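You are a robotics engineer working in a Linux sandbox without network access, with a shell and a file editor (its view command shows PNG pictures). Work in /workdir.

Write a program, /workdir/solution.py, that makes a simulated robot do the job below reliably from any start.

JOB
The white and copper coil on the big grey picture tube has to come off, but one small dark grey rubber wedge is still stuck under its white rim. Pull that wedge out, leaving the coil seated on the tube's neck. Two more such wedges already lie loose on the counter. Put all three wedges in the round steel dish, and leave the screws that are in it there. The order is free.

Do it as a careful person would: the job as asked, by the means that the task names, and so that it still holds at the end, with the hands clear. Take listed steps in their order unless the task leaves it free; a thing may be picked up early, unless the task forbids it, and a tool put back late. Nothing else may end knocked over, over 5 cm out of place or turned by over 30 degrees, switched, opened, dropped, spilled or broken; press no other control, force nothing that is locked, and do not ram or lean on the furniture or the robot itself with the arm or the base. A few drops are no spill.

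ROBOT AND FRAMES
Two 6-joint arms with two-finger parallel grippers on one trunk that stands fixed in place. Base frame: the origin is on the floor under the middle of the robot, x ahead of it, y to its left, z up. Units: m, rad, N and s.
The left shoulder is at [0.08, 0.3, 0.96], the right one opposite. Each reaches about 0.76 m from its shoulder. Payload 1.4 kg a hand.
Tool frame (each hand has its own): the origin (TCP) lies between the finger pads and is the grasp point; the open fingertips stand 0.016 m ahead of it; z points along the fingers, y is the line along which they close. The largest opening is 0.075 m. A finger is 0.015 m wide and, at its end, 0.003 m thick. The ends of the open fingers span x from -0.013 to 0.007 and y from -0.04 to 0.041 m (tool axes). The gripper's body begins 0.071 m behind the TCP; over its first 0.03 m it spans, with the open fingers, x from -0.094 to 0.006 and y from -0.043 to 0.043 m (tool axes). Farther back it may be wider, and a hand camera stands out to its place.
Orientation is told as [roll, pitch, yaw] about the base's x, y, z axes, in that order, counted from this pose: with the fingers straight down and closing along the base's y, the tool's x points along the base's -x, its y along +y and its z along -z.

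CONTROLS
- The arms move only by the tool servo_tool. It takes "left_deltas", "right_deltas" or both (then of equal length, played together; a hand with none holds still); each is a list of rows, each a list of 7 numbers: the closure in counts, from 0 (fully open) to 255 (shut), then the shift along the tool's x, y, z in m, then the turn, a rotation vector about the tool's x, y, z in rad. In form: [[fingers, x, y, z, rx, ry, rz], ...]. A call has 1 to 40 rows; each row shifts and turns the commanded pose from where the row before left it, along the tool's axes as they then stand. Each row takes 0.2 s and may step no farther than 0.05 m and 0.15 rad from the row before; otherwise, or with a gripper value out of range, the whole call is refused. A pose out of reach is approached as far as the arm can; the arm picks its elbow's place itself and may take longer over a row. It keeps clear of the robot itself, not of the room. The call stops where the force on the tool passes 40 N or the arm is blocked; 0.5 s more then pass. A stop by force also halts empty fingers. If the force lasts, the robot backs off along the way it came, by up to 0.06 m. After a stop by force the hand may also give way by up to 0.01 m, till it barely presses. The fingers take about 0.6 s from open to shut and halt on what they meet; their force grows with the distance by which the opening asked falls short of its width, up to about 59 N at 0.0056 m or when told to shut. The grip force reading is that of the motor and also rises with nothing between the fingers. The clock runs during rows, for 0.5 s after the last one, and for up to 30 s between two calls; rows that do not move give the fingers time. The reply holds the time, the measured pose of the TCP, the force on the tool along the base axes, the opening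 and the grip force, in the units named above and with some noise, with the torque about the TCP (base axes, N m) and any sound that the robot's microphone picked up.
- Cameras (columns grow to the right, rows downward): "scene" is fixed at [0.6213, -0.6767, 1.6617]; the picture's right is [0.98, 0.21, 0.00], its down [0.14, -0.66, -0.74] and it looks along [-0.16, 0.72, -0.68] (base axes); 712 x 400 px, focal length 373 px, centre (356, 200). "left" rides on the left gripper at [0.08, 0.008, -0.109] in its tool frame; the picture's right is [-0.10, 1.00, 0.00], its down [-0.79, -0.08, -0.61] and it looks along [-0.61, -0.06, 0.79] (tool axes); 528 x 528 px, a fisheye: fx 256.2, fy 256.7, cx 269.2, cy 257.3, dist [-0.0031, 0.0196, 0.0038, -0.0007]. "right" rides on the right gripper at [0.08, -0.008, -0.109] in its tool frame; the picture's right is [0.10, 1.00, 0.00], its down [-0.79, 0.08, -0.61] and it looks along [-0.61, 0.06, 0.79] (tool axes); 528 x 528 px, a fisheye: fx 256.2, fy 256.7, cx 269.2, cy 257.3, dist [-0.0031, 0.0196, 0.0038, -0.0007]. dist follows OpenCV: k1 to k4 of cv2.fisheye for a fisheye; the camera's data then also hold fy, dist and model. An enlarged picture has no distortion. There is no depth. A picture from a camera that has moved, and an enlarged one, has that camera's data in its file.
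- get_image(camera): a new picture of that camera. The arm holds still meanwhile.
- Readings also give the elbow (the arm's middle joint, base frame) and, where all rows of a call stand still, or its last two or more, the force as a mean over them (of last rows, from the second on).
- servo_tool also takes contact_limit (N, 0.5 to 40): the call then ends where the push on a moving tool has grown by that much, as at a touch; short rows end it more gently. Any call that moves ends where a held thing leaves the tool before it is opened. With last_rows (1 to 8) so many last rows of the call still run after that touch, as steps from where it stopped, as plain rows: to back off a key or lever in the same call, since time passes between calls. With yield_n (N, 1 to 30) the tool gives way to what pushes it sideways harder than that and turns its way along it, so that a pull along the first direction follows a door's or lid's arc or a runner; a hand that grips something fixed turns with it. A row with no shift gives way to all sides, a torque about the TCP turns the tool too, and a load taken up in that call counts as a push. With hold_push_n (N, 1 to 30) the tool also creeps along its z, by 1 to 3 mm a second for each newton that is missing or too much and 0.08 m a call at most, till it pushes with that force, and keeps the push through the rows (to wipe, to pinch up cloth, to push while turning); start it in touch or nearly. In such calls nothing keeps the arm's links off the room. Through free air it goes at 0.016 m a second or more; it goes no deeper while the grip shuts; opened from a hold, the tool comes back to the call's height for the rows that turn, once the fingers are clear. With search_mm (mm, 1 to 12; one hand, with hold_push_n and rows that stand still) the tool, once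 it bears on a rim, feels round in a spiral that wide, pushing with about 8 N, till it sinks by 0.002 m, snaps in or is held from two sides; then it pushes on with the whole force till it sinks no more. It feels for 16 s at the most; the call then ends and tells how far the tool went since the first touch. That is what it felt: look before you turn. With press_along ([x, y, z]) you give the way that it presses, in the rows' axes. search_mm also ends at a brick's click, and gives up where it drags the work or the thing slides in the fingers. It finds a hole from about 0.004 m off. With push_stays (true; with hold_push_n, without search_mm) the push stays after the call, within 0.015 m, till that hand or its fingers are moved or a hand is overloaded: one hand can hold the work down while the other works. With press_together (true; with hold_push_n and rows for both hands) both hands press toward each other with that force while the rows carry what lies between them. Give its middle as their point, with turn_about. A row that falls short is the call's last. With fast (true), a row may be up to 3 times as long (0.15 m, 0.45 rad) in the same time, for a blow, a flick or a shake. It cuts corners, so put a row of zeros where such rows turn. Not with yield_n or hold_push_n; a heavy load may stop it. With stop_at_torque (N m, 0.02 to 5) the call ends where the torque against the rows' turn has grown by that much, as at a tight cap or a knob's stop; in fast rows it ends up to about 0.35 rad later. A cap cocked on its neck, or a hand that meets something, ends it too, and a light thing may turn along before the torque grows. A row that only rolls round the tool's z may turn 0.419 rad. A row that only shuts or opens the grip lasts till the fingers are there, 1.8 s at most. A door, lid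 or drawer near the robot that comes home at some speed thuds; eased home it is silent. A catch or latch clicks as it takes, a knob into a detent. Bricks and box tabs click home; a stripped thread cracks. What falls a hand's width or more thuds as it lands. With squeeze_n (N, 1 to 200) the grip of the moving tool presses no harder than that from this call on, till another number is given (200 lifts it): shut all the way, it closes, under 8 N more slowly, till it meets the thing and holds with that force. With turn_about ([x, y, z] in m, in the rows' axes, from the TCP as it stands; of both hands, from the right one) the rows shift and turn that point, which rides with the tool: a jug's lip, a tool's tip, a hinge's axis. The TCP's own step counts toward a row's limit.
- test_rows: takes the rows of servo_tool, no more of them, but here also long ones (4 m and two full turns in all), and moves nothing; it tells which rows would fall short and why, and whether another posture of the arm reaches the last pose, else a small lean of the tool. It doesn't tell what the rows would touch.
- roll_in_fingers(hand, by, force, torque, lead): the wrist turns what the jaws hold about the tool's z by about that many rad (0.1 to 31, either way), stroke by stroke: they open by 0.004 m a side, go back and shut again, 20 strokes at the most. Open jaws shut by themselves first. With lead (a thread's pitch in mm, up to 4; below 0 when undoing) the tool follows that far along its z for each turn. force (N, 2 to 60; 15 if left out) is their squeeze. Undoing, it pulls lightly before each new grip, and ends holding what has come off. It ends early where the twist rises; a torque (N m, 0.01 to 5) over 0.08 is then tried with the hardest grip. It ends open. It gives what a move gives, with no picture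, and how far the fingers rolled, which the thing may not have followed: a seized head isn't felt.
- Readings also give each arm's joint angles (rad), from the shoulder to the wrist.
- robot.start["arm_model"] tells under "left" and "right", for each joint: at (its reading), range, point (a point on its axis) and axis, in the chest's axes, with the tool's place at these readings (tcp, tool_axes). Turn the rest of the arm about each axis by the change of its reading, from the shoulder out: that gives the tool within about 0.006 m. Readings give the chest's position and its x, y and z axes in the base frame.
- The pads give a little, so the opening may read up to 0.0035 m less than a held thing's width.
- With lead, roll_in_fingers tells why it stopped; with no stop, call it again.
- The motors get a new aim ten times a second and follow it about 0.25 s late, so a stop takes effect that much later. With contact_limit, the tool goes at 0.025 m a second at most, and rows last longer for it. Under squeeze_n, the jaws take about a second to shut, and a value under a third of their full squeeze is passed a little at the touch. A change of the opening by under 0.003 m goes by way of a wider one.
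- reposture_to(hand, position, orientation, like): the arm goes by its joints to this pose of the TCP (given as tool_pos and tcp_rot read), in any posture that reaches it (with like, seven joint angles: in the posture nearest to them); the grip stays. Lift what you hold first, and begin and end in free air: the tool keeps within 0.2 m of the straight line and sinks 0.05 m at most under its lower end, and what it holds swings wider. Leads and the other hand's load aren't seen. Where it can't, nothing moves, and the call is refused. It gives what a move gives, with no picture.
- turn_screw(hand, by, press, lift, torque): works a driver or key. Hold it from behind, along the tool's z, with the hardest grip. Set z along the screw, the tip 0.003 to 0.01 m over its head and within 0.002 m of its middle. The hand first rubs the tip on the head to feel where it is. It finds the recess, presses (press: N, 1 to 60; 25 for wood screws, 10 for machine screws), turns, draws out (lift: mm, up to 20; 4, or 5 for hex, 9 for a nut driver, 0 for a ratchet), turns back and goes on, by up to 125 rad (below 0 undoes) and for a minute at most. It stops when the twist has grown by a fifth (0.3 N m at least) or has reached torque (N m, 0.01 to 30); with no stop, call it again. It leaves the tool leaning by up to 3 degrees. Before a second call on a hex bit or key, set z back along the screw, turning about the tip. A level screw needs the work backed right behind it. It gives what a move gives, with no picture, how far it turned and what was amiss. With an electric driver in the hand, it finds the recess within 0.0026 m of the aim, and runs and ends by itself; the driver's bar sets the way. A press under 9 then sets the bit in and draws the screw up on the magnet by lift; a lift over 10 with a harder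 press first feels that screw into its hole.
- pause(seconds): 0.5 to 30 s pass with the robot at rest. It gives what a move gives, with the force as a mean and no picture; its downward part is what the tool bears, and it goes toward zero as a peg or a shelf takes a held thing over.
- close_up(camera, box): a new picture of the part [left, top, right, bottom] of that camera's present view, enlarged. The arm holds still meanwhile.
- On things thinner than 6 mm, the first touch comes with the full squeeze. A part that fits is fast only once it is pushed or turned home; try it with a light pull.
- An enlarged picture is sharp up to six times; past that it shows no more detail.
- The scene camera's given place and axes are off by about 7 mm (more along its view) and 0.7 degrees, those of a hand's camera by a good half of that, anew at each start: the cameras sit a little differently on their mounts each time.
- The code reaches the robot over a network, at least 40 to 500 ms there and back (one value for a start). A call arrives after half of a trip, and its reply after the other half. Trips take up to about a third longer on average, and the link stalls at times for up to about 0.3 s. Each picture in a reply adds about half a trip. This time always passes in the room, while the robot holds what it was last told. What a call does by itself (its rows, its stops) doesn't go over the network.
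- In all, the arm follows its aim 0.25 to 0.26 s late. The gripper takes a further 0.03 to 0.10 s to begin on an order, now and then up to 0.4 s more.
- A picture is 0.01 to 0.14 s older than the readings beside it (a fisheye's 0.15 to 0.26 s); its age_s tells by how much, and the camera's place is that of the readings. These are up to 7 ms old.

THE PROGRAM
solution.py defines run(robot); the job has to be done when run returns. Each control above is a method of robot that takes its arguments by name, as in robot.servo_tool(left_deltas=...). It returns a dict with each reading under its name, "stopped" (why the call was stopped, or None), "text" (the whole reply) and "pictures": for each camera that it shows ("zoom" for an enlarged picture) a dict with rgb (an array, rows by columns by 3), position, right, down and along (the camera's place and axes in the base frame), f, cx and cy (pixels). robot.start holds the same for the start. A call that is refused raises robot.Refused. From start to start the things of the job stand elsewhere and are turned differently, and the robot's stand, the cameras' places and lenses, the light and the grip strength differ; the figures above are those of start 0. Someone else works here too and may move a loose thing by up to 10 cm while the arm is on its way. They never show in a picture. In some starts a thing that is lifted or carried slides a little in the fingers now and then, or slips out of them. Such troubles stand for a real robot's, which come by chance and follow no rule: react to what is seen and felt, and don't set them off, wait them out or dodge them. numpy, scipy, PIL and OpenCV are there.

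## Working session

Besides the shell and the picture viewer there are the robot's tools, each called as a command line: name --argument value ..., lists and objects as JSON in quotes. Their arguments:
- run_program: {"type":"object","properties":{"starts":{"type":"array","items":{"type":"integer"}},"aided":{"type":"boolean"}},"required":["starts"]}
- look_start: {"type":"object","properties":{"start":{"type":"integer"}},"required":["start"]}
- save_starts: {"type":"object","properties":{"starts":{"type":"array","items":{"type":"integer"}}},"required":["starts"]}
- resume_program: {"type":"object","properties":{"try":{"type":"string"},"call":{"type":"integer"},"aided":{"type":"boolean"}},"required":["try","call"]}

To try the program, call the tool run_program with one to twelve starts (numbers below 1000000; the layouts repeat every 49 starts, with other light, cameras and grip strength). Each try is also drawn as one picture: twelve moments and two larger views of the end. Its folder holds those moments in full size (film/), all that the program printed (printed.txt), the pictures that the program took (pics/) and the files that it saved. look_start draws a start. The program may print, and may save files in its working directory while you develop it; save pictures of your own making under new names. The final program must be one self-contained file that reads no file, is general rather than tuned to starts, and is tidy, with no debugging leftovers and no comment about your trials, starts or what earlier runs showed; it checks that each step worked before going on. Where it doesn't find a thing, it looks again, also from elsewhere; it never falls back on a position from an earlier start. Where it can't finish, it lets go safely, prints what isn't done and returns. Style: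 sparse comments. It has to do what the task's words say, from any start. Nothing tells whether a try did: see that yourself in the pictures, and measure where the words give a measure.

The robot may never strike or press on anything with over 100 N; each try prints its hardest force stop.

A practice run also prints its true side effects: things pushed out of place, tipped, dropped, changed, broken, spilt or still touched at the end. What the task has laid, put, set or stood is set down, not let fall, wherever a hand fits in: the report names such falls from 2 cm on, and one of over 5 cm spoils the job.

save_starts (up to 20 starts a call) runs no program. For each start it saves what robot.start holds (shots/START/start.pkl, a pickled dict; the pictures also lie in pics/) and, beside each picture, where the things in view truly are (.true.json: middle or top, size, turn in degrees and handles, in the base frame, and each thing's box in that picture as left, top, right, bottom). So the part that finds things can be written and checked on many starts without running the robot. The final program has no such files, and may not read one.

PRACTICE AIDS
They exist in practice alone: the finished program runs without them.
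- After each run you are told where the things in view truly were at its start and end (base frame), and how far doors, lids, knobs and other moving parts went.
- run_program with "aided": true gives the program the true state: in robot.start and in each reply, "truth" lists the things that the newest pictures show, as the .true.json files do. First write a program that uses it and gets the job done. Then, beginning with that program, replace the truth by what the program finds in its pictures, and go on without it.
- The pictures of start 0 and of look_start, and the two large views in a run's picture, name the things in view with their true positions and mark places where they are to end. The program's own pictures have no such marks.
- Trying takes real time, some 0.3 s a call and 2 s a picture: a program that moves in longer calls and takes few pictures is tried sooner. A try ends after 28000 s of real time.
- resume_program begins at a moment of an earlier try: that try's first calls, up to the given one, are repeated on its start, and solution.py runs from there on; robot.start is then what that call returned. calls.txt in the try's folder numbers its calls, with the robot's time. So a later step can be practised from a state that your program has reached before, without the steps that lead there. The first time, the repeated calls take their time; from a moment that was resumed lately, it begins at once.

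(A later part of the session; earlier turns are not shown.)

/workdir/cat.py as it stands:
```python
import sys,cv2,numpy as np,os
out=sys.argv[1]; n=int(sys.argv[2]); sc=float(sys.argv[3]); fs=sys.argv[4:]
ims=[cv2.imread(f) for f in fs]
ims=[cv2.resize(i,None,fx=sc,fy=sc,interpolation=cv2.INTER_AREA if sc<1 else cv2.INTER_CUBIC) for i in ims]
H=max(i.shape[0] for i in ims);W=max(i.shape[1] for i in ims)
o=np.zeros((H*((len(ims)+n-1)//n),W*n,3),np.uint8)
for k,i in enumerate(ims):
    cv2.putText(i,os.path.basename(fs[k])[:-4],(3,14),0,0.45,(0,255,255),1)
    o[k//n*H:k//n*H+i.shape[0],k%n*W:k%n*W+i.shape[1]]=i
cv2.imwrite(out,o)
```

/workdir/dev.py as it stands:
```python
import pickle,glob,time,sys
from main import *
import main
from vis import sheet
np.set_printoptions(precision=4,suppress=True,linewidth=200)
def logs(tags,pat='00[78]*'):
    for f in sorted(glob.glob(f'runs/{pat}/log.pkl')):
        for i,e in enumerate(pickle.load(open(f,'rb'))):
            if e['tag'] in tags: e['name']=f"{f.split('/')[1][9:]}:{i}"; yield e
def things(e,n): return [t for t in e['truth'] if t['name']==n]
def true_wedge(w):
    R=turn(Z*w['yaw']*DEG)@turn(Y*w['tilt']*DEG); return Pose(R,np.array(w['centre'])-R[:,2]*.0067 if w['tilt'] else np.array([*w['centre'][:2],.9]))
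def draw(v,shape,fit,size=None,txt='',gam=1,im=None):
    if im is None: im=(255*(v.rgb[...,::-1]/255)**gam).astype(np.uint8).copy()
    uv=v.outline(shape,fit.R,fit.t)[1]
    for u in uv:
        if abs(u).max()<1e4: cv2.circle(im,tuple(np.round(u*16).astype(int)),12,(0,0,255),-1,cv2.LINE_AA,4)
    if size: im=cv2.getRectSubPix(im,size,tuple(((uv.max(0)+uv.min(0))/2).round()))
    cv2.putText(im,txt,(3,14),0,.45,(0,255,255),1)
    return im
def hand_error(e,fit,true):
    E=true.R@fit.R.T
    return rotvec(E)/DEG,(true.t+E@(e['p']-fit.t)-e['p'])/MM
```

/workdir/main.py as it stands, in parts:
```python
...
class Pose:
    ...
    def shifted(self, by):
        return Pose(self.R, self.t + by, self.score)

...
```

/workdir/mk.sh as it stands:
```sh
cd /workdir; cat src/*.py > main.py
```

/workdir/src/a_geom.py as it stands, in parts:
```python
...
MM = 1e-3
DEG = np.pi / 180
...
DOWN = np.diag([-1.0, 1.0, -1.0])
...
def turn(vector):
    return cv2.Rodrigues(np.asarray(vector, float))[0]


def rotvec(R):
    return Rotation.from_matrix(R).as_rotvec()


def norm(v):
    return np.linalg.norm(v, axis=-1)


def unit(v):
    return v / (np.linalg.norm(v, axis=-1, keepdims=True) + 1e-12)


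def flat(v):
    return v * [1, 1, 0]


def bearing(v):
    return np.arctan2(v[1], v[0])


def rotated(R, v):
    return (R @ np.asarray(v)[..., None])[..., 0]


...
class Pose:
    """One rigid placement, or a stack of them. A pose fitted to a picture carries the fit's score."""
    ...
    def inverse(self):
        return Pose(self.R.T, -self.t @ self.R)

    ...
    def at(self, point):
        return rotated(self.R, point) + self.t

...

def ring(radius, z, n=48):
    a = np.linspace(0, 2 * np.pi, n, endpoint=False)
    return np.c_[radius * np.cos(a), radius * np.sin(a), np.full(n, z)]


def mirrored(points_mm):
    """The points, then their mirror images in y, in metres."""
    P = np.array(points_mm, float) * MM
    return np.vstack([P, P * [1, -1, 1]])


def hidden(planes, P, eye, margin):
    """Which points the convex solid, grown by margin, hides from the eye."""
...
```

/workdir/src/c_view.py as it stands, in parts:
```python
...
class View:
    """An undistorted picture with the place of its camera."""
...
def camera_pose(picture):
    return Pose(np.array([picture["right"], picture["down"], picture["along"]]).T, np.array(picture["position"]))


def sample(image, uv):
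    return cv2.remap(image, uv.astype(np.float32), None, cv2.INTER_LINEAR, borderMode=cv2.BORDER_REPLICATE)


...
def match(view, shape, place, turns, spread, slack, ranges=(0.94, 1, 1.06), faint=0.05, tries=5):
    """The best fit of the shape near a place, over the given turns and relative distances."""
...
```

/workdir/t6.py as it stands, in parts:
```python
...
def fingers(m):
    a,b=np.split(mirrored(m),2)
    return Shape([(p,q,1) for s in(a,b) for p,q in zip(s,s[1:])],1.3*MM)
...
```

View /workdir/v/a.png

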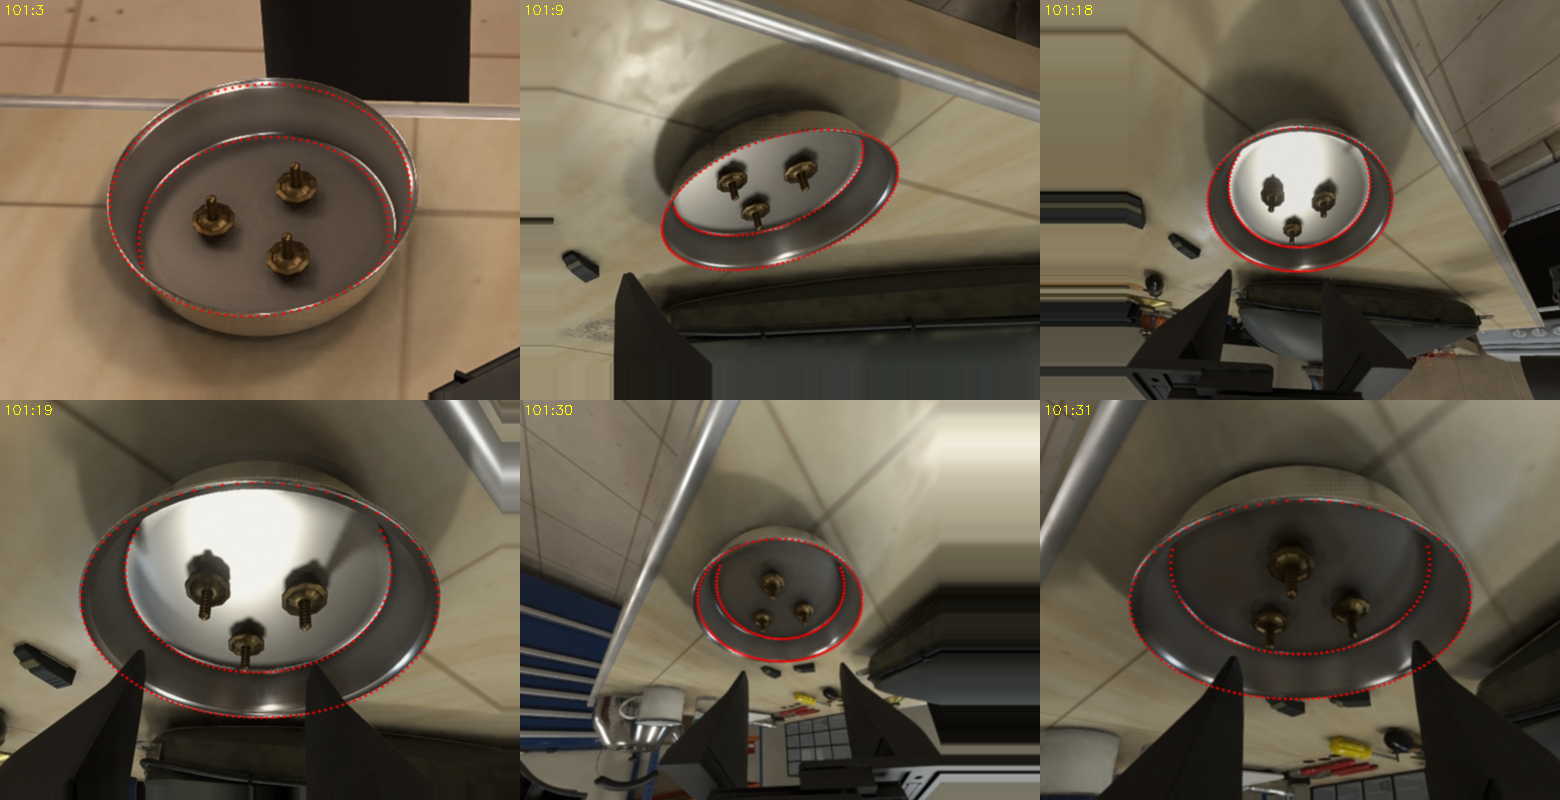

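```bash
cd /workdir && cat > src/b_shapes.py <<'E'
# ---------------------------------------------------------------- the things' shapes

class Shape:
    """Points along the edges of a thing, in its own frame."""

    def __init__(self, edges, step, solids=(), opening=None):
        rows = []
        for a, b, weight in edges:
            n = max(1, round(norm(b - a) / step))
            rows += [np.r_[a + (b - a) * (i + 0.5) / n, unit(b - a), weight] for i in range(n)]
        rows = np.array(rows)
        self.points, self.tangents, self.weights = rows[:, :3], rows[:, 3:6], rows[:, 6]
        self.step, self.opening = step, opening
        self.solids = [ConvexHull(s).equations for s in solids]

    def visible(self, eye):
        seen = np.ones(len(self.points), bool)
        for planes in self.solids:
            seen &= ~hidden(planes, self.points, eye, -0.25 * MM)
        if self.opening:
            radius, z = self.opening
            P = self.points
            crossing = P + (eye - P) * ((z - P[:, 2]) / (eye[2] - P[:, 2]))[:, None]
            seen &= (norm(crossing[:, :2]) < radius - 3 * MM) | (P[:, 2] > z - MM)
        return seen


def line_edges(points, weight):
    return [(a, b, weight) for a, b in zip(points, points[1:])]


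def loop_edges(points, weight):
    return line_edges([*points, points[0]], weight)


def twin_edges(points, weight):
    return [edge for half in np.split(points, 2) for edge in line_edges(half, weight)]


def prism_edges(corners, weight):
    one, other = np.split(corners, 2)
    across = [(a, b, weight) for a, b in zip(one, other)]
    return loop_edges(one, weight) + loop_edges(other, weight) + across


# A wedge's x points to its thick end; its origin is the middle of its box.
WEDGE_BODY = mirrored([(20.8, 9.2, -6.5), (20.8, 9.2, 6.6), (-3, 8.7, 5.1), (-20.6, 6.8, -1.7),
                       (-20.8, 6.8, -6.5), (-3, 8.7, -6.5)])
WEDGE_BAND = mirrored([(-7.4, 8.3, 3.4), (-8.1, 8.1, 4.9), (-13.5, 8.1, 3), (-13.1, 8.3, 1.3)])
WEDGE_PAD = mirrored([(12.9, 9.6, -6.4), (12.9, 9.4, -5.1), (-10.8, 9, -5.1), (-10.8, 9.2, -6.4)])
WEDGE_RIBS = mirrored([(17, 8, 6.9), (13, 8, 6.7), (9, 8, 6.5)])


def wedge_shape(covered=-1.0):
    """The wedge, without the part of its nose whose x is under covered."""
    ribs = [(a, b, 0.5) for a, b in zip(*np.split(WEDGE_RIBS, 2))]
    edges = prism_edges(WEDGE_BODY, 1) + prism_edges(WEDGE_BAND, 0.4) + prism_edges(WEDGE_PAD, 0.4) + ribs
    shape = Shape(edges, 1.3 * MM, (WEDGE_BODY, WEDGE_BAND, WEDGE_PAD))
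    shape.weights[shape.points[:, 0] < covered] = 0
    return shape


WEDGE = wedge_shape()
STUCK_WEDGE = wedge_shape(covered=-9 * MM)
STUCK_SLOPE = 17 * DEG

RIM_RADIUS, RIM_HEIGHT = 0.074, 0.042
FLOOR_RADIUS, FLOOR_HEIGHT = 0.0629, 0.0133
DISH = Shape(loop_edges(ring(RIM_RADIUS, RIM_HEIGHT, 120), 1) + loop_edges(ring(FLOOR_RADIUS, FLOOR_HEIGHT, 100), 0.6),
             3.8 * MM, opening=(RIM_RADIUS, RIM_HEIGHT))

OPEN_FINGERS = Shape(twin_edges(mirrored([(-39.8, 39.1, -21.6), (-17.4, 37.3, 1.8), (-4.9, 37.3, 15.2), (5.5, 37.3, 15.1),
                                          (5.7, 40.1, 16.2), (5.6, 45, -10.8), (2.8, 52.1, -19)]), 1), 1.3 * MM)


E
cat > src/d_arm.py <<'E'
# ---------------------------------------------------------------- the arms

UPPER_ARM, FOREARM, FOREARM_KINK, WRIST_LINK = 0.264, np.hypot(0.245, 0.06), np.arctan2(0.06, 0.245), 0.074
WRIST_TO_TCP = np.array([0.044, 0, 0.1662])
# Base, shoulder, elbow (from straight), wrist pitch, wrist yaw, roll.
JOINT_LOW = np.array([-1.6, -1.5, 0.2, -1.5, -1.5, -2.03])
JOINT_HIGH = np.array([1.6, 2.0, 2.75, 1.5, 1.5, 2.03])
JOINT_LAG = np.array([3, 11, 11, 6, 5, 5]) * 1e-3
WIDE_OPEN = 0.075


def joints_for(base, tool):
    wrist = tool.at(-WRIST_TO_TCP) - base
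    out = unit(flat(wrist))
    x, y, z = np.moveaxis(tool.R, -1, 0)
    yaw = np.arcsin(np.clip(np.cross(out, z)[..., 2], -1, 1))
    pitch = np.arctan2(-z[..., 2], (out * z).sum(-1))
    up = out * np.sin(pitch)[..., None] + Z * np.cos(pitch)[..., None]
    roll = np.arctan2((up * y).sum(-1), -(up * x).sum(-1))
    r = norm(flat(wrist)) - 0.02 - WRIST_LINK * np.cos(pitch)
    h = wrist[..., 2] + WRIST_LINK * np.sin(pitch)
    elbow = np.arccos(np.clip((r * r + h * h - UPPER_ARM ** 2 - FOREARM ** 2) / (2 * UPPER_ARM * FOREARM), -1, 1))
    shoulder = np.arctan2(r, h) - np.arctan2(FOREARM * np.sin(elbow), UPPER_ARM + FOREARM * np.cos(elbow))
    bend = pitch - shoulder - elbow - FOREARM_KINK + np.pi / 2
    return np.stack([bearing(out), shoulder, elbow, bend, yaw, roll], -1)


def tool_for(base, joints):
    azimuth, shoulder, elbow, bend, yaw, roll = np.moveaxis(joints, -1, 0)[..., None]
    swing = turn(Z * azimuth)
    pitch = turn(Y * (bend + shoulder + elbow + FOREARM_KINK - np.pi / 2))
    wrist = 0.02 * X + turn(Y * shoulder) @ Z * UPPER_ARM + turn(Y * (shoulder + elbow)) @ Z * FOREARM + pitch @ X * WRIST_LINK
    R = swing @ pitch @ turn(Z * yaw) @ turn(X * roll) @ turn(Y * np.pi / 2)
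    return Pose(R, base + rotated(swing, wrist) + R @ WRIST_TO_TCP)


class Arm:
    """One arm. Poses are those of the room: the readings, set right by what the hand's camera last saw."""

    def __init__(self, robot, side):
        self.robot, self.side = robot, side
        self.base = np.array([0.06, 0.3 if side == "left" else -0.3, 0.96])
        self.tilt_error, self.height_error = np.eye(3), 0.0
        self.opening = WIDE_OPEN
        self.read(robot.start)
        self.aim = self.reading
        self.heading = np.zeros(6)
        self.lens = robot.start["pictures"][side]
        self.told_mount = self.mount = self.reading.inverse() @ camera_pose(self.lens)

    def read(self, reply):
        R = Rotation.from_euler("xyz", reply[self.side + "_tcp_rot"]).as_matrix() @ DOWN
        self.reading = Pose(R, np.array(reply[self.side + "_tool_pos"]))
        self.gap = reply[self.side + "_finger_gap"]
        self.force = np.array(reply[self.side + "_ft_force"])

    @property
    def pose(self):
        return Pose(self.tilt_error @ self.reading.R, self.reading.t + Z * self.height_error)

    def joints(self, pose):
        return joints_for(self.base, Pose(self.tilt_error.T @ pose.R, pose.t - Z * self.height_error))

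    def play(self, poses, rest=0, **options):
        """Send the aim through these poses of the readings' frame; tells whether it got to the end."""
        closure = round(255 * (1 - np.clip(self.opening / WIDE_OPEN, 0, 1)))
        rows = []
        for pose in poses:
            step = self.aim.inverse() @ pose
            rows.append([closure, *step.t.tolist(), *rotvec(step.R).tolist()])
            self.aim = pose
        rows += [[closure, 0, 0, 0, 0, 0, 0]] * rest
        for first in range(0, len(rows), 40):
            reply = self.robot.servo_tool(**{self.side + "_deltas": rows[first:first + 40]}, **options)
            self.read(reply)
            if reply["stopped"]:
                self.aim = self.reading
                return False
        return True

    def move(self, goal, step=0.025, mode=1, **options):
        now, aimed, wanted = joints_for(self.base, self.reading), joints_for(self.base, self.aim), self.joints(goal)
        heading = np.where(abs(wanted - now) > 0.002, np.sign(wanted - now), self.heading)
        lag = [0 * now, np.where(heading == self.heading, aimed - now, heading * JOINT_LAG), heading * JOINT_LAG, aimed - now][mode]
        self.heading = heading
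        end = np.clip(wanted + lag, JOINT_LOW, JOINT_HIGH)
        n = int(1.6 * max(norm(goal.t - self.pose.t) / step, abs(end - aimed).max() / 0.11)) + 3
        share = (1 - np.cos(np.linspace(0, np.pi, n + 1)[1:, None])) / 2
        path = tool_for(self.base, aimed + (end - aimed) * share)
        return self.play([path[i] for i in range(n)], **options)

    def grip(self, opening, **options):
        self.opening = opening
        self.play([], rest=2, **options)

    def picture(self, box):
        return self.robot.close_up(camera=self.side, box=box)["pictures"]["zoom"]

    def look(self, point, radius):
        """An enlarged picture of the ball of that radius round the point."""
        picture = self.picture(box_round(self.lens, (self.pose @ self.mount).inverse().at(point), radius))
        self.reading = camera_pose(picture) @ self.told_mount.inverse()
        return View(picture, self.pose @ self.mount)

    def calibrate(self):
        """Find where the camera sits from where it sees the open fingers."""
        picture = self.picture(box_round(self.lens, self.told_mount.inverse().at(-0.015 * X), 0.06))
        fit = match(View(picture, self.told_mount), OPEN_FINGERS, np.zeros(3), [np.eye(3)], 0.014, np.full(3, 0.3 * DEG),
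                    ranges=np.linspace(0.9, 1.1, 9))
        if fit.score > max(self.mount.score, 0.45):
            self.mount = fit.inverse() @ self.told_mount
            self.mount.score = fit.score


E
python3 - <<'E'
a=open('src/a_geom.py').read()
a=a.replace("return cv2.Rodrigues(np.asarray(vector, float))[0]","return Rotation.from_rotvec(vector).as_matrix()").replace("np.arctan2(v[1], v[0])","np.arctan2(v[..., 1], v[..., 0])")
a=a.replace('''def ring(radius''','''def facing(yaw, tilt, lean=0.0):
    """The tool's axes with the fingers down, then tilted forward, leant sideways and turned."""
    return Rotation.from_euler("ZXY", np.stack(np.broadcast_arrays(yaw, lean, -tilt), -1)).as_matrix() @ DOWN


def ring(radius''')
open('src/a_geom.py','w').write(a)
c=open('src/c_view.py').read()
c=c.replace('''def sample(''','''def box_round(lens, point, radius):
    """The part of a camera's picture that holds a ball, given in the camera's frame."""
    size = np.array(lens["rgb"].shape[1::-1])
    off_axis = np.arctan2(norm(point[:2]), point[2])
    if lens.get("model") == "fisheye":
        outward = off_axis * np.polyval([*lens["dist"][::-1], 1], off_axis ** 2)
    else:
        outward = np.tan(min(off_axis, 1.4))
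    middle = [lens["cx"], lens["cy"]] + lens["f"] * outward * unit(point[:2])
    half = int(np.clip(lens["f"] * np.arctan(radius / norm(point)), size.min() / 12, size.min() / 2.8))
    middle = np.clip(middle, half, size - 1 - half).astype(int)
    return [*(middle - half).tolist(), *(middle + half).tolist()]


def sample(''')
open('src/c_view.py','w').write(c)
d=open('dev.py').read().replace("np.array(w['centre'])-R[:,2]*.0067 if w['tilt'] else np.array([*w['centre'][:2],.9])","np.array(w['centre'])");open('dev.py','w').write(d)
E
cat > body.py <<'E'
np.set_printoptions(precision=4,suppress=True,linewidth=200)
def run(robot):
    a=Arm(robot,'right');a.calibrate();print(a.mount.score)
    a.move(Pose(facing(0,10*DEG),a.pose.t+[0,0,.12]))
    rng=np.random.default_rng(0)
    for c,R in((np.array([.52,-.2,1.05]),facing(.2,35*DEG)),(np.array([.62,-.2,1.0]),facing(.2,45*DEG))):
      a.move(Pose(R,c));print(a.joints(Pose(R,c)))
      for mode in range(4):
        E=[]
        for i in range(5):
            p=c+rng.uniform(-.005,.005,3);e=[]
            for dz in(.02,-.01,-.025,-.025,-.025):
                if dz>-.025 or len(e)==2:p=p+rng.uniform(-.002,.002,3)
                a.move(Pose(R,p+Z*dz),step=.01,mode=mode);e.append((a.pose.t-p-Z*dz)/MM)
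            E.append(e)
        print(mode,np.sqrt((np.array(E)**2).mean(0)).round(1).tolist())
E
sh mk.sh; cat main.py body.py > solution.py
```

```text
(no output)
```

run_program --starts '[0,132,27]' --aided true

```text
start 0: the program ran to its end; ended at 401 s after 204 calls; force stops 0; side effects: none; picture: runs/010_start0/film.png
truly, at the start (base frame, m): rubber wedge middle [0.651, 0.219, 1.05], turned -167.0 degrees; steel parts dish middle [0.52, -0.06, 0.921], turned -90.0 degrees; rubber wedge middle [0.638, -0.104, 0.907], turned 99.0 degrees; rubber wedge middle [0.654, -0.309, 0.906], turned -162.0 degrees; enamel mug middle [0.52, -0.455, 0.94], turned -180.0 degrees; tube screw middle [0.52, -0.086, 0.925], turned -90.0 degrees; tube screw middle [0.497, -0.047, 0.925], turned -10.0 degrees; tube screw middle [0.543, -0.047, 0.925], turned -50.0 degrees; water bottle middle [0.64, -0.455, 1.006], turned -90.0 degrees; stove kettle middle [0.545, -0.605, 1.012], turned 180.0 degrees; kettle lid middle [0.528, -0.605, 1.037], turned 180.0 degrees; lid middle [0.64, -0.455, 1.11], turned -90.0 degrees; picture tube middle [0.766, 0.25, 1.066], turned -60.0 degrees
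truly, at the end (base frame, m): rubber wedge middle [0.651, 0.219, 1.05], turned -167.0 degrees; steel parts dish middle [0.52, -0.06, 0.921], turned -90.0 degrees; rubber wedge middle [0.638, -0.104, 0.907], turned 99.0 degrees; rubber wedge middle [0.654, -0.309, 0.906], turned -162.0 degrees; tube screw middle [0.52, -0.086, 0.925], turned -90.0 degrees; tube screw middle [0.543, -0.047, 0.925], turned -50.0 degrees; cross-head screwdriver middle [0.903, -0.26, 0.913], turned 0.0 degrees; water bottle middle [0.64, -0.455, 1.006], turned -90.0 degrees; enamel mug middle [0.52, -0.455, 0.94], turned -180.0 degrees; flat screwdriver middle [0.928, -0.18, 0.912], turned 0.0 degrees; lid middle [0.64, -0.455, 1.11], turned -90.0 degrees; tube washer middle [0.915, -0.345, 0.901], turned -90.0 degrees; tube washer middle [0.923, -0.379, 0.901], turned -40.0 degrees; tube washer middle [0.98, -0.2, 0.901], turned -90.0 degrees; tube screw middle [0.98, -0.25, 0.911], turned -90.0 degrees; tube washer middle [0.915, -0.413, 0.901], turned 10.0 degrees
0.7408611109021197
[ 0.2161  0.4167  0.8704  1.0035 -0.0092  0.0132]
0 [[0.5, 1.2, 2.2], [0.8, 0.8, 3.7], [0.7, 0.5, 3.8], [0.7, 0.5, 3.8], [0.7, 0.5, 3.8]]
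1 [[0.8, 0.8, 1.1], [0.8, 1.0, 2.4], [0.6, 0.6, 0.5], [0.5, 0.5, 0.5], [0.6, 0.5, 0.9]]
2 [[0.8, 1.4, 0.6], [0.9, 1.0, 3.3], [1.2, 1.0, 3.2], [1.6, 1.0, 2.4], [1.6, 0.7, 3.3]]
3 [[1.9, 1.0, 6.3], [1.5, 0.9, 5.2], [0.4, 0.7, 1.5], [0.3, 0.4, 0.9], [0.4, 0.3, 0.8]]
[ 0.1725  0.6502  0.798   0.668   0.0194 -0.0194]
0 [[1.0, 2.0, 7.9], [0.8, 1.6, 5.4], [0.7, 1.6, 4.8], [0.6, 1.6, 4.9], [0.6, 1.6, 4.8]]
1 [[0.8, 1.5, 2.3], [0.4, 0.6, 4.8], [0.3, 0.7, 3.0], [0.5, 0.7, 0.9], [1.0, 0.8, 1.9]]
2 [[1.0, 0.7, 1.6], [0.5, 0.8, 4.5], [0.8, 0.6, 3.1], [1.2, 0.6, 3.6], [0.6, 1.0, 3.1]]
3 [[1.1, 1.5, 6.4], [0.5, 0.6, 3.6], [0.4, 0.6, 3.9], [0.3, 0.4, 3.6], [0.3, 0.2, 1.4]]

start 132: the program ran to its end; ended at 366 s after 204 calls; force stops 0; side effects: none; picture: runs/010_start132/film.png
truly, at the start (base frame, m): rubber wedge middle [0.601, 0.219, 1.05], turned -167.0 degrees; steel parts dish middle [0.47, -0.06, 0.921], turned -90.0 degrees; rubber wedge middle [0.628, -0.219, 0.907], turned 105.0 degrees; rubber wedge middle [0.638, -0.326, 0.906], turned 6.0 degrees; enamel mug middle [0.47, -0.455, 0.94], turned -180.0 degrees; tube screw middle [0.47, -0.086, 0.925], turned -90.0 degrees; tube screw middle [0.447, -0.047, 0.925], turned -10.0 degrees; tube screw middle [0.493, -0.047, 0.925], turned -50.0 degrees; water bottle middle [0.59, -0.455, 1.006], turned -90.0 degrees; stove kettle middle [0.495, -0.605, 1.012], turned 180.0 degrees; kettle lid middle [0.478, -0.605, 1.037], turned 180.0 degrees; lid middle [0.59, -0.455, 1.11], turned -90.0 degrees; picture tube middle [0.716, 0.25, 1.066], turned -60.0 degrees; deflection yoke middle [0.69, 0.24, 1.11], turned -60.0 degrees; degaussing lead middle [0.729, 0.301, 1.006]
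truly, at the end (base frame, m): rubber wedge middle [0.601, 0.219, 1.05], turned -167.0 degrees; steel parts dish middle [0.47, -0.06, 0.921], turned -90.0 degrees; rubber wedge middle [0.557, -0.229, 0.907], turned 133.0 degrees; rubber wedge middle [0.638, -0.326, 0.906], turned 6.0 degrees; tube screw middle [0.47, -0.086, 0.925], turned -90.0 degrees; tube screw middle [0.493, -0.047, 0.925], turned -50.0 degrees; cross-head screwdriver middle [0.853, -0.26, 0.913], turned 0.0 degrees; flat screwdriver middle [0.878, -0.18, 0.912], turned 0.0 degrees; tube screw middle [0.447, -0.047, 0.925], turned -10.0 degrees; water bottle middle [0.59, -0.455, 1.006], turned -90.0 degrees; enamel mug middle [0.47, -0.455, 0.94], turned -180.0 degrees; lid middle [0.59, -0.455, 1.11], turned -90.0 degrees; tube washer middle [0.865, -0.345, 0.901], turned -90.0 degrees; tube washer middle [0.93, -0.2, 0.901], turned -90.0 degrees; tube washer middle [0.873, -0.379, 0.901], turned -40.0 degrees; tube screw middle [0.93, -0.25, 0.911], turned -90.0 degrees
0.8180896789812788
[ 0.2161  0.4167  0.8704  1.0035 -0.0092  0.0132]
0 [[0.6, 1.3, 2.9], [0.6, 1.0, 4.4], [0.5, 1.1, 4.5], [0.5, 1.1, 4.8], [0.5, 1.1, 4.8]]
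1 [[0.8, 0.4, 2.8], [1.1, 0.6, 2.9], [0.6, 0.8, 0.6], [0.5, 0.3, 0.6], [1.2, 1.0, 4.4]]
2 [[0.9, 0.7, 1.2], [0.8, 0.9, 2.8], [1.0, 0.5, 2.9], [1.5, 0.7, 2.9], [1.5, 1.0, 3.0]]
3 [[0.6, 1.3, 8.0], [0.6, 1.3, 6.7], [0.6, 0.6, 1.3], [0.3, 0.7, 1.2], [0.2, 0.3, 0.7]]
[ 0.1725  0.6502  0.798   0.668   0.0194 -0.0194]
0 [[1.6, 1.0, 7.7], [1.1, 0.9, 5.9], [1.4, 0.9, 5.5], [1.4, 0.9, 5.4], [1.4, 0.9, 5.4]]
1 [[1.9, 0.5, 1.6], [0.8, 0.6, 4.9], [1.0, 1.3, 1.0], [3.1, 1.0, 3.5], [0.8, 0.7, 3.1]]
2 [[1.3, 1.2, 2.3], [0.6, 1.4, 3.8], [0.7, 0.6, 3.6], [0.6, 0.8, 4.5], [0.6, 1.1, 4.3]]
3 [[0.9, 1.8, 9.5], [1.0, 0.6, 6.5], [0.4, 0.8, 1.3], [0.5, 0.6, 2.5], [0.8, 0.7, 2.4]]

start 27: the program ran to its end; ended at 359 s after 204 calls; force stops 0; side effects: none; picture: runs/010_start27/film.png
truly, at the start (base frame, m): rubber wedge middle [0.651, 0.169, 1.05], turned -167.0 degrees; steel parts dish middle [0.52, -0.11, 0.921], turned -90.0 degrees; rubber wedge middle [0.6, -0.239, 0.907], turned 145.0 degrees; rubber wedge middle [0.581, -0.35, 0.906], turned -111.0 degrees; tube screw middle [0.52, -0.136, 0.925], turned -90.0 degrees; tube screw middle [0.497, -0.097, 0.925], turned -10.0 degrees; enamel mug middle [0.52, -0.505, 0.94], turned -180.0 degrees; tube screw middle [0.543, -0.097, 0.925], turned -50.0 degrees; water bottle middle [0.64, -0.505, 1.006], turned -90.0 degrees; stove kettle middle [0.545, -0.655, 1.012], turned 180.0 degrees; kettle lid middle [0.528, -0.655, 1.037], turned 180.0 degrees
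truly, at the end (base frame, m): rubber wedge middle [0.651, 0.169, 1.05], turned -167.0 degrees; steel parts dish middle [0.52, -0.11, 0.921], turned -90.0 degrees; rubber wedge middle [0.6, -0.239, 0.907], turned 145.0 degrees; rubber wedge middle [0.581, -0.35, 0.906], turned -111.0 degrees; tube screw middle [0.52, -0.136, 0.925], turned -90.0 degrees; tube screw middle [0.543, -0.097, 0.925], turned -50.0 degrees; tube screw middle [0.497, -0.097, 0.925], turned -10.0 degrees; cross-head screwdriver middle [0.903, -0.31, 0.913], turned 0.0 degrees; flat screwdriver middle [0.928, -0.23, 0.912], turned 0.0 degrees; water bottle middle [0.64, -0.505, 1.006], turned -90.0 degrees; enamel mug middle [0.52, -0.505, 0.94], turned -180.0 degrees; lid middle [0.64, -0.505, 1.11], turned -90.0 degrees; tube washer middle [0.915, -0.395, 0.901], turned -90.0 degrees; tube washer middle [0.98, -0.25, 0.901], turned -90.0 degrees; tube screw middle [0.98, -0.3, 0.911], turned -90.0 degrees; tube washer middle [0.923, -0.429, 0.901], turned -40.0 degrees
0.7574790406644265
[ 0.2161  0.4167  0.8704  1.0035 -0.0092  0.0132]
0 [[0.7, 1.7, 3.4], [0.8, 0.8, 5.2], [0.6, 0.8, 4.7], [0.6, 0.8, 4.7], [0.6, 0.7, 4.7]]
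1 [[0.8, 0.8, 2.1], [1.1, 0.7, 3.2], [0.6, 0.5, 1.7], [0.6, 0.7, 0.9], [0.5, 0.6, 2.3]]
2 [[0.6, 0.5, 2.3], [0.6, 1.2, 2.8], [1.0, 0.5, 2.7], [1.1, 0.3, 2.6], [1.1, 0.3, 2.5]]
3 [[1.6, 1.5, 8.1], [1.3, 0.8, 8.3], [0.4, 0.8, 1.3], [0.3, 0.4, 1.2], [0.3, 0.5, 1.5]]
[ 0.1725  0.6502  0.798   0.668   0.0194 -0.0194]
0 [[1.6, 1.5, 7.1], [1.5, 0.9, 6.0], [1.2, 0.7, 6.0], [1.2, 0.6, 6.1], [1.2, 0.6, 6.1]]
1 [[1.1, 0.3, 1.6], [0.4, 0.5, 4.9], [0.6, 1.1, 1.0], [0.7, 0.7, 2.8], [1.0, 1.1, 2.6]]
2 [[1.8, 0.9, 4.5], [0.7, 1.6, 5.2], [0.4, 1.7, 4.3], [2.2, 1.9, 4.9], [0.5, 1.7, 4.2]]
3 [[1.6, 2.3, 9.3], [1.4, 1.5, 7.8], [0.7, 0.4, 4.0], [0.8, 0.2, 2.9], [0.4, 0.5, 2.6]]
```

```bash
cd /workdir && python3 - <<'E'
d=open('src/d_arm.py').read()
d=d.replace("step=0.025, mode=1, ","step=0.025, ").replace("abs(wanted - now) > 0.002","abs(wanted - now) > JOINT_LAG")
d=d.replace("[0 * now, np.where(heading == self.heading, aimed - now, heading * JOINT_LAG), heading * JOINT_LAG, aimed - now][mode]","np.where(heading == self.heading, aimed - now, heading * JOINT_LAG)")
d=d.replace('''    def play(self''','''    def level(self, fit, up, height):
        """Correct the arm by a thing seen lying level at a known height; gives that thing's corrected pose."""
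        seen = self.pose.inverse() @ fit
        self.tilt_error = turn(np.cross(fit.R @ up, Z)) @ self.tilt_error
        self.height_error += height - (self.pose @ seen).t[2]
        return self.pose @ seen

    def play(self''').replace("            self.read(reply)\n            if","            self.read(reply)\n            self.text = reply['text']\n            if")
open('src/d_arm.py','w').write(d)
E
cat > exp.py <<'E'
np.set_printoptions(precision=4,suppress=True,linewidth=200)
import pickle
TIP=np.array([.003,0,.016])
def truth(robot,cam='scene'): return robot.get_image(camera=cam)['truth']
def tw(w): return Pose(turn(Z*w['yaw']*DEG)@turn(Y*w['tilt']*DEG),np.array(w['centre']))
N=[0]
def shot(robot,P,tag,r=.07):
    L=robot.start['pictures']['scene'];x=robot.close_up(camera='scene',box=box_round(L,camera_pose(L).inverse().at(P),r))
    N[0]+=1;cv2.imwrite('x%02d_%s.png'%(N[0],tag),x['pictures']['zoom']['rgb'][...,::-1])
    print('   ',tag,[(t['centre'],t['yaw'],t['tilt']) for t in x['truth'] if t['name']=='rubber wedge'])
def hs(a,tag):
    v=a.look(a.pose.at(TIP),.05);N[0]+=1;cv2.imwrite('x%02d_%s.png'%(N[0],tag),v.rgb[::-1,::-1,::-1])
def st(a,tag): print(tag,a.pose.at(TIP),'lag',((a.aim.t-a.reading.t)/MM).round(1),'F',a.force,'gap',a.gap)
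def mintilt(a,P,yaw,lo=20,roll=0,e=.4):
    for t in range(lo,85):
        R=facing(yaw,t*DEG)@turn(Z*roll);g=Pose(R,P-R@TIP);q=a.joints(g)
        if q[2]>e and q[3]<1.4: print('tilt',t);return g
E
cat > body.py <<'E'
def run(robot):
    T=robot.start['truth'];K=tw([t for t in T if t['name']=='rubber wedge' and t['tilt']][0]);D=np.array([t for t in T if t['name']=='steel parts dish'][0]['centre']);D[2]=.9
    a=Arm(robot,'left');a.calibrate();print(a.mount.score)
    a.move(Pose(facing(0,10*DEG),a.pose.t+[0,0,.12]));a.move(Pose(facing(-5*DEG,42*DEG),np.array([.38,.25,1.2])))
    g=mintilt(a,K.at([.008,0,-.004]),13*DEG);R=g.R
    a.opening=.045
    for back,up in((.04,.04),(.015,.02),(.005,.01),(0,.004),(0,0),(0,0)):
        a.move(Pose(R,K.at([.008+back,0,-.004+up])-R@TIP),step=.025 if up>.03 else .008);st(a,'app')
        K=match(a.look(K.t,.04),STUCK_WEDGE,K.t,[turn(Z*y*DEG)@turn(Y*STUCK_SLOPE) for y in range(170,220,6)],.03,np.array([3,3,10])*DEG)
        print('  ',round(K.score,2),K.inverse().at(a.pose.at(TIP))/MM)
    shot(robot,K.t,'at',.12);hs(a,'at')
    a.grip(0);st(a,'shut');hs(a,'shut');g=a.pose
    for d in(.004,.008,.012,.016,.022,.03,.04):
        a.play([a.aim.shifted((K.R@X)*.005)]);st(a,'pull')
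    shot(robot,K.t,'pulled',.12);hs(a,'pulled')
    a.move(a.pose.shifted(Z*.025));st(a,'up')
    P=D+[0,.04,.06];g=mintilt(a,P,bearing(P-a.base),30)
    a.move(g.shifted([-.02,.05,.08]));st(a,'via');a.move(g);st(a,'over');shot(robot,D,'over',.12);hs(a,'over')
    f=match(a.look(D+Z*.03,.11),DISH,D,[turn(np.array([i,j,0])*DEG) for i in(-3,0,3) for j in(-3,0,3)],.06,np.array([3,3,.01])*DEG,np.linspace(.92,1.08,7))
    f=a.level(f,Z,.9);print(f.score,f.t,a.height_error,rotvec(a.tilt_error)/DEG)
    for z in(.04,.028,.019): a.move(Pose(g.R,f.t+[0,.042,z]-g.R@TIP),step=.008);st(a,'down')
    shot(robot,D,'down',.08);hs(a,'down');a.grip(.028);st(a,'open');hs(a,'open');a.move(a.pose.shifted(Z*.05));shot(robot,D,'done',.08);hs(a,'done')
E
sh mk.sh; cat main.py exp.py body.py > solution.py
```

```text
(no output)
```

run_program --starts '[0,22]' --aided true

```text
start 0: the program ran to its end; ended at 58 s after 44 calls; force stops 0; side effects: none; picture: runs/011_start0/film.png
truly, at the start (base frame, m): rubber wedge middle [0.651, 0.219, 1.05], turned -167.0 degrees; steel parts dish middle [0.52, -0.06, 0.921], turned -90.0 degrees; rubber wedge middle [0.638, -0.104, 0.907], turned 99.0 degrees; rubber wedge middle [0.654, -0.309, 0.906], turned -162.0 degrees; enamel mug middle [0.52, -0.455, 0.94], turned -180.0 degrees; tube screw middle [0.52, -0.086, 0.925], turned -90.0 degrees; tube screw middle [0.497, -0.047, 0.925], turned -10.0 degrees; tube screw middle [0.543, -0.047, 0.925], turned -50.0 degrees; water bottle middle [0.64, -0.455, 1.006], turned -90.0 degrees; stove kettle middle [0.545, -0.605, 1.012], turned 180.0 degrees; kettle lid middle [0.528, -0.605, 1.037], turned 180.0 degrees; lid middle [0.64, -0.455, 1.11], turned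 -90.0 degrees; picture tube middle [0.766, 0.25, 1.066], turned -60.0 degrees
truly, at the end (base frame, m): rubber wedge middle [0.651, 0.219, 1.05], turned -167.0 degrees; steel parts dish middle [0.52, -0.06, 0.921], turned -90.0 degrees; rubber wedge middle [0.638, -0.104, 0.907], turned 99.0 degrees; rubber wedge middle [0.654, -0.309, 0.906], turned -162.0 degrees; tube screw middle [0.497, -0.047, 0.925], turned -10.0 degrees; tube screw middle [0.543, -0.047, 0.925], turned -50.0 degrees; tube screw middle [0.52, -0.086, 0.925], turned -90.0 degrees; enamel mug middle [0.52, -0.455, 0.94], turned -180.0 degrees; picture tube middle [0.766, 0.25, 1.066], turned -60.0 degrees; deflection yoke middle [0.74, 0.24, 1.11], turned -60.0 degrees; water bottle middle [0.64, -0.455, 1.006], turned -90.0 degrees; stove kettle middle [0.545, -0.605, 1.012], turned 180.0 degrees; kettle lid middle [0.528, -0.605, 1.037], turned 180.0 degrees; flat screwdriver middle [0.928, -0.18, 0.912], turned 0.0 degrees; cross-head screwdriver middle [0.903, -0.26, 0.913], turned 0.0 degrees; degaussing lead middle [0.779, 0.301, 1.006]
truly, parts that move: yoke clamp screw turns from 0 (shut) to 1080 (open) degrees: 0 at the start, 0 to 0 on the way, 0 at the end
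3.5] gap 0.0451
   0.66 [22.0468  2.8678 15.8125]
app [0.6369 0.2153 1.0635] lag [ 1.2  2.2 -6.5] F [-1.4 -0.5  0.3] gap 0.0451
   0.67 [15.5121 -0.3588  7.3129]
app [0.6392 0.2164 1.0477] lag [  2.    4.6 -22.2] F [-3.7  0.5  2.6] gap 0.0451
   0.75 [16.6346 -1.1478 -8.5791]
app [0.6447 0.22   1.0517] lag [1.  2.1 5.8] F [-6.5  0.8 -3.5] gap 0.0451
   0.74 [ 8.5612 -2.4158 -7.6574]
app [0.6453 0.2164 1.0697] lag [ 0.1 -1.3 -8.2] F [-6.5  2.6 -3. ] gap 0.0451
   0.68 [ 6.4957 -3.1216 11.3305]
    at [([0.651, 0.219, 1.05], -167.0, 17), ([0.638, -0.104, 0.907], 99.0, 0), ([0.654, -0.309, 0.906], -162.0, 0)]
[ WARN:0@37.329] global loadsave.cpp:1063 imwrite_ Unsupported depth image for selected encoder is fallbacked to CV_8U.
shut [0.6449 0.2139 1.067 ] lag [ 0.4  1.1 -5.5] F [ 6.5 -2.1  5.9] gap 0.0001
pull [0.644  0.2133 1.0671] lag [-3.1  0.6 -6.9] F [10.1 -2.5  7. ] gap 0.0001
pull [0.6432 0.213  1.0669] lag [-6.9 -0.2 -7.9] F [12.  -2.3  6.7] gap 0.0001
pull [0.6401 0.213  1.066 ] lag [-8.4 -1.3 -8.4] F [ 6.8 -0.2  5.2] gap 0.0001
pull [0.6358 0.2126 1.0651] lag [-8.6 -1.9 -8.9] F [ 9.4 -0.3  4.1] gap 0.0001
pull [0.6302 0.2115 1.0619] lag [-7.8 -1.9 -7.2] F [ 7.3 -1.3  5.1] gap 0.0001
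pull [0.6193 0.2103 1.0481] lag [-2.2 -1.7  4.7] F [11.6 -3.1  4.5] gap 0.0001
pull [0.6135 0.2099 1.0441] lag [-1.1 -2.4  7.2] F [ 8.  -1.6  3.3] gap 0.0001
    pulled [([0.651, 0.219, 1.05], -167.0, 17), ([0.638, -0.104, 0.907], 99.0, 0), ([0.654, -0.309, 0.906], -162.0, 0)]
up [0.6125 0.2089 1.0696] lag [ 1.3 -1.8 -3.4] F [-7.3  2.9 -4.9] gap 0.0001
tilt 33
via [0.5019 0.031  1.0361] lag [-1.6 -2.3  0.5] F [-3.3  2.9 -3.5] gap 0.0001
over [ 0.5185 -0.0187  0.9684] lag [ 0.3 -2.3 -7. ] F [ 2.  -0.5  2.3] gap 0.0001
    over [([0.651, 0.219, 1.05], -167.0, 17), ([0.638, -0.104, 0.907], 99.0, 0), ([0.654, -0.309, 0.906], -162.0, 0)]
0.5106038831407907 [ 0.5249 -0.0733  0.9   ] -0.009848934375068508 [0.4646 1.2181 0.    ]
down [ 0.5234 -0.0325  0.9374] lag [ 0.9 -1.5 -4.5] F [0.5 0.  1.5] gap 0.0001
down [ 0.5244 -0.0319  0.9232] lag [ 1.3 -0.8 10.3] F [ 7.3 -4.4  1.6] gap 0.0001
down [ 0.5254 -0.032   0.9214] lag [ 0.9 -0.2  7.9] F [ 6.3 -4.2  1.4] gap 0.0001
    down [([0.651, 0.219, 1.05], -167.0, 17), ([0.638, -0.104, 0.907], 99.0, 0), ([0.654, -0.309, 0.906], -162.0, 0)]
open [ 0.5255 -0.032   0.9214] lag [ 0.8 -0.2  7.9] F [ 6.4 -4.6  0.8] gap 0.0282
    done [([0.651, 0.219, 1.05], -167.0, 17), ([0.638, -0.104, 0.907], 99.0, 0), ([0.654, -0.309, 0.906], -162.0, 0)]

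start 22: the program ran to its end; ended at 51 s after 44 calls; force stops 0; side effects: none; picture: runs/011_start22/film.png
truly, at the start (base frame, m): rubber wedge middle [0.701, 0.169, 1.05], turned -167.0 degrees; steel parts dish middle [0.57, -0.11, 0.921], turned -90.0 degrees; rubber wedge middle [0.735, -0.268, 0.907], turned -86.0 degrees; rubber wedge middle [0.578, -0.226, 0.906], turned -114.0 degrees; tube screw middle [0.57, -0.136, 0.925], turned -90.0 degrees; tube screw middle [0.547, -0.097, 0.925], turned -10.0 degrees; enamel mug middle [0.57, -0.505, 0.94], turned -180.0 degrees; tube screw middle [0.593, -0.097, 0.925], turned -50.0 degrees; water bottle middle [0.69, -0.505, 1.006], turned -90.0 degrees; stove kettle middle [0.595, -0.655, 1.012], turned 180.0 degrees; picture tube middle [0.816, 0.2, 1.066], turned -60.0 degrees; kettle lid middle [0.578, -0.655, 1.037], turned 180.0 degrees; lid middle [0.69, -0.505, 1.11], turned -90.0 degrees
truly, at the end (base frame, m): rubber wedge middle [0.577, -0.076, 0.924], turned 140.0 degrees; steel parts dish middle [0.569, -0.109, 0.921], turned -92.0 degrees; rubber wedge middle [0.735, -0.268, 0.907], turned -86.0 degrees; rubber wedge middle [0.578, -0.226, 0.906], turned -114.0 degrees; tube screw middle [0.547, -0.096, 0.925], turned -12.0 degrees; tube screw middle [0.593, -0.098, 0.925], turned -52.0 degrees; tube screw middle [0.568, -0.135, 0.925], turned -92.0 degrees; enamel mug middle [0.57, -0.505, 0.94], turned -180.0 degrees; picture tube middle [0.816, 0.2, 1.066], turned -60.0 degrees; deflection yoke middle [0.79, 0.19, 1.11], turned -60.0 degrees; yoke clamp screw middle [0.795, 0.165, 1.159], turned to 0.0 degrees (shut 0.0, open 1080.0); water bottle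 middle [0.69, -0.505, 1.006], turned -90.0 degrees; flat screwdriver middle [0.978, -0.23, 0.912], turned 0.0 degrees; stove kettle middle [0.595, -0.655, 1.012], turned 180.0 degrees; degaussing lead middle [0.829, 0.251, 1.006]; cross-head screwdriver middle [0.953, -0.31, 0.913], turned 0.0 degrees
truly, parts that move: yoke clamp screw turns from 0 (shut) to 1080 (open) degrees: 0 at the start, 0 to 0 on the way, 0 at the end
3 [28.7323  3.6987 16.9875]
app [0.6913 0.1691 1.0521] lag [ 1.9  2.1 -5.1] F [-8.1  2.1 -3.8] gap 0.045
   0.78 [11.3279 -0.8661  5.4123]
app [0.6954 0.169  1.0478] lag [ 2.3  2.3 -5.3] F [-7.3  2.1 -2.9] gap 0.045
   0.77 [ 8.4441  0.0066 -0.0409]
app [0.7034 0.1675 1.0491] lag [ 1.7  2.  -3.2] F [ 3.5 -1.1  2.6] gap 0.045
   0.77 [ 1.651   3.4857 -0.3718]
app [0.6964 0.17   1.0427] lag [-1.3  2.8  1.7] F [ 6.  -3.4  2.9] gap 0.045
   0.81 [ 8.6459 -0.6225 -5.6352]
    at [([0.701, 0.169, 1.05], -167.0, 17), ([0.735, -0.268, 0.907], -86.0, 0), ([0.578, -0.226, 0.906], -114.0, 0)]
[ WARN:0@34.635] global loadsave.cpp:1063 imwrite_ Unsupported depth image for selected encoder is fallbacked to CV_8U.
shut [0.6963 0.1692 1.0429] lag [-1.2  3.6  1.5] F [-6.1  2.5 -0.4] gap 0.018
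pull [0.6958 0.168  1.0434] lag [-5.3  3.7 -0.1] F [11.2 -3.   3.3] gap 0.0182
pull [0.6953 0.1664 1.0439] lag [-9.3  4.1 -1.6] F [12.7 -3.9  3.3] gap 0.0182
pull [0.695  0.1664 1.0441] lag [-13.6   3.1  -2.8] F [15.8 -4.2  2.9] gap 0.0179
pull [0.6944 0.1679 1.0446] lag [-17.6   0.5  -4.3] F [19.9 -3.9  2.1] gap 0.0179
pull [0.694  0.1679 1.0447] lag [-21.8  -0.5  -5.5] F [24.  -5.1  3.3] gap 0.0179
pull [0.6939 0.1676 1.0444] lag [-26.3  -1.4  -6.3] F [19.8 -1.4  0.8] gap 0.0178
pull [0.6809 0.1666 1.0402] lag [-18.4  -1.3  -3.7] F [11.2 -3.1  2.5] gap 0.0178
    pulled [([0.679, 0.166, 1.044], -169.0, 15), ([0.735, -0.268, 0.907], -86.0, 0), ([0.578, -0.226, 0.906], -114.0, 0)]
up [0.6639 0.1666 1.0557] lag [ 0.7 -2.1 -3.2] F [-10.4   4.8  -4.4] gap 0.0178
tilt 46
via [ 0.5523 -0.0188  1.0365] lag [-1.8 -2.5  0.1] F [ 9.7 -4.8  5.2] gap 0.0178
over [ 0.5729 -0.072   0.9693] lag [-0.3 -3.2 -5.7] F [ 1.8 -0.9  1.9] gap 0.0178
    over [([0.58, -0.076, 0.972], 142.0, 3), ([0.735, -0.268, 0.907], -86.0, 0), ([0.578, -0.226, 0.906], -114.0, 0)]
0.7441827903380758 [ 0.5715 -0.1115  0.9   ] -0.002021228437326217 [ 2.0887 -1.0182  0.    ]
down [ 0.5698 -0.0695  0.9345] lag [1.2 1.4 8.3] F [ 5.7 -4.6  1.3] gap 0.0178
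down [ 0.5712 -0.0688  0.928 ] lag [1.4 0.7 8.2] F [ 7.2 -4.3  1.6] gap 0.0178
down [ 0.5737 -0.0707  0.924 ] lag [-0.6  1.7  3.4] F [ 5.4 -4.1  2.9] gap 0.0178
    down [([0.578, -0.077, 0.928], 141.0, 2), ([0.735, -0.268, 0.907], -86.0, 0), ([0.578, -0.226, 0.906], -114.0, 0)]
open [ 0.5732 -0.0719  0.9242] lag [-0.1  2.8  3.2] F [ 5.5 -4.9  1.4] gap 0.0278
    done [([0.577, -0.076, 0.924], 140.0, 10), ([0.735, -0.268, 0.907], -86.0, 0), ([0.578, -0.226, 0.906], -114.0, 0)]
```

```bash
cd /workdir && cp body.py body_pull.py; python3 cat.py v/b.png 4 .6 runs/011_start22/x*.png; cat > body.py <<'E'
def run(robot):
    a=Arm(robot,'left')
    a.move(Pose(facing(0,10*DEG),a.pose.t+[0,0,.12]));a.move(Pose(facing(-5*DEG,42*DEG),np.array([.38,.25,1.2])))
    g=mintilt(a,np.array([.6,.42,1.07]),.2,e=.55);a.move(g);out=[]
    q=joints_for(a.base,a.aim)
    for j in(1,2,3):
        o=[];q=q.copy()
        for s in [1]*12+[-1]*24+[1]*24+[-1]*12:
            q[j]+=s*.003;a.play([tool_for(a.base,q)]);o.append(np.r_[q,joints_for(a.base,a.reading)])
        out.append(o)
    o=[]
    for s in [1]*12+[-1]*24+[1]*24+[-1]*12:
        a.play([a.aim.shifted(Z*s*.002)]);o.append(np.r_[joints_for(a.base,a.aim),joints_for(a.base,a.reading)])
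    out.append(o)
    np.save('o.npy',out)
E
cat main.py exp.py body.py > solution.py; python3 -c "import matplotlib; print(matplotlib.__version__)"
```

```text
Traceback (most recent call last):
  File "<string>", line 1, in <module>
    import matplotlib; print(matplotlib.__version__)
    ^^^^^^^^^^^^^^^^^
ModuleNotFoundError: No module named 'matplotlib'
```

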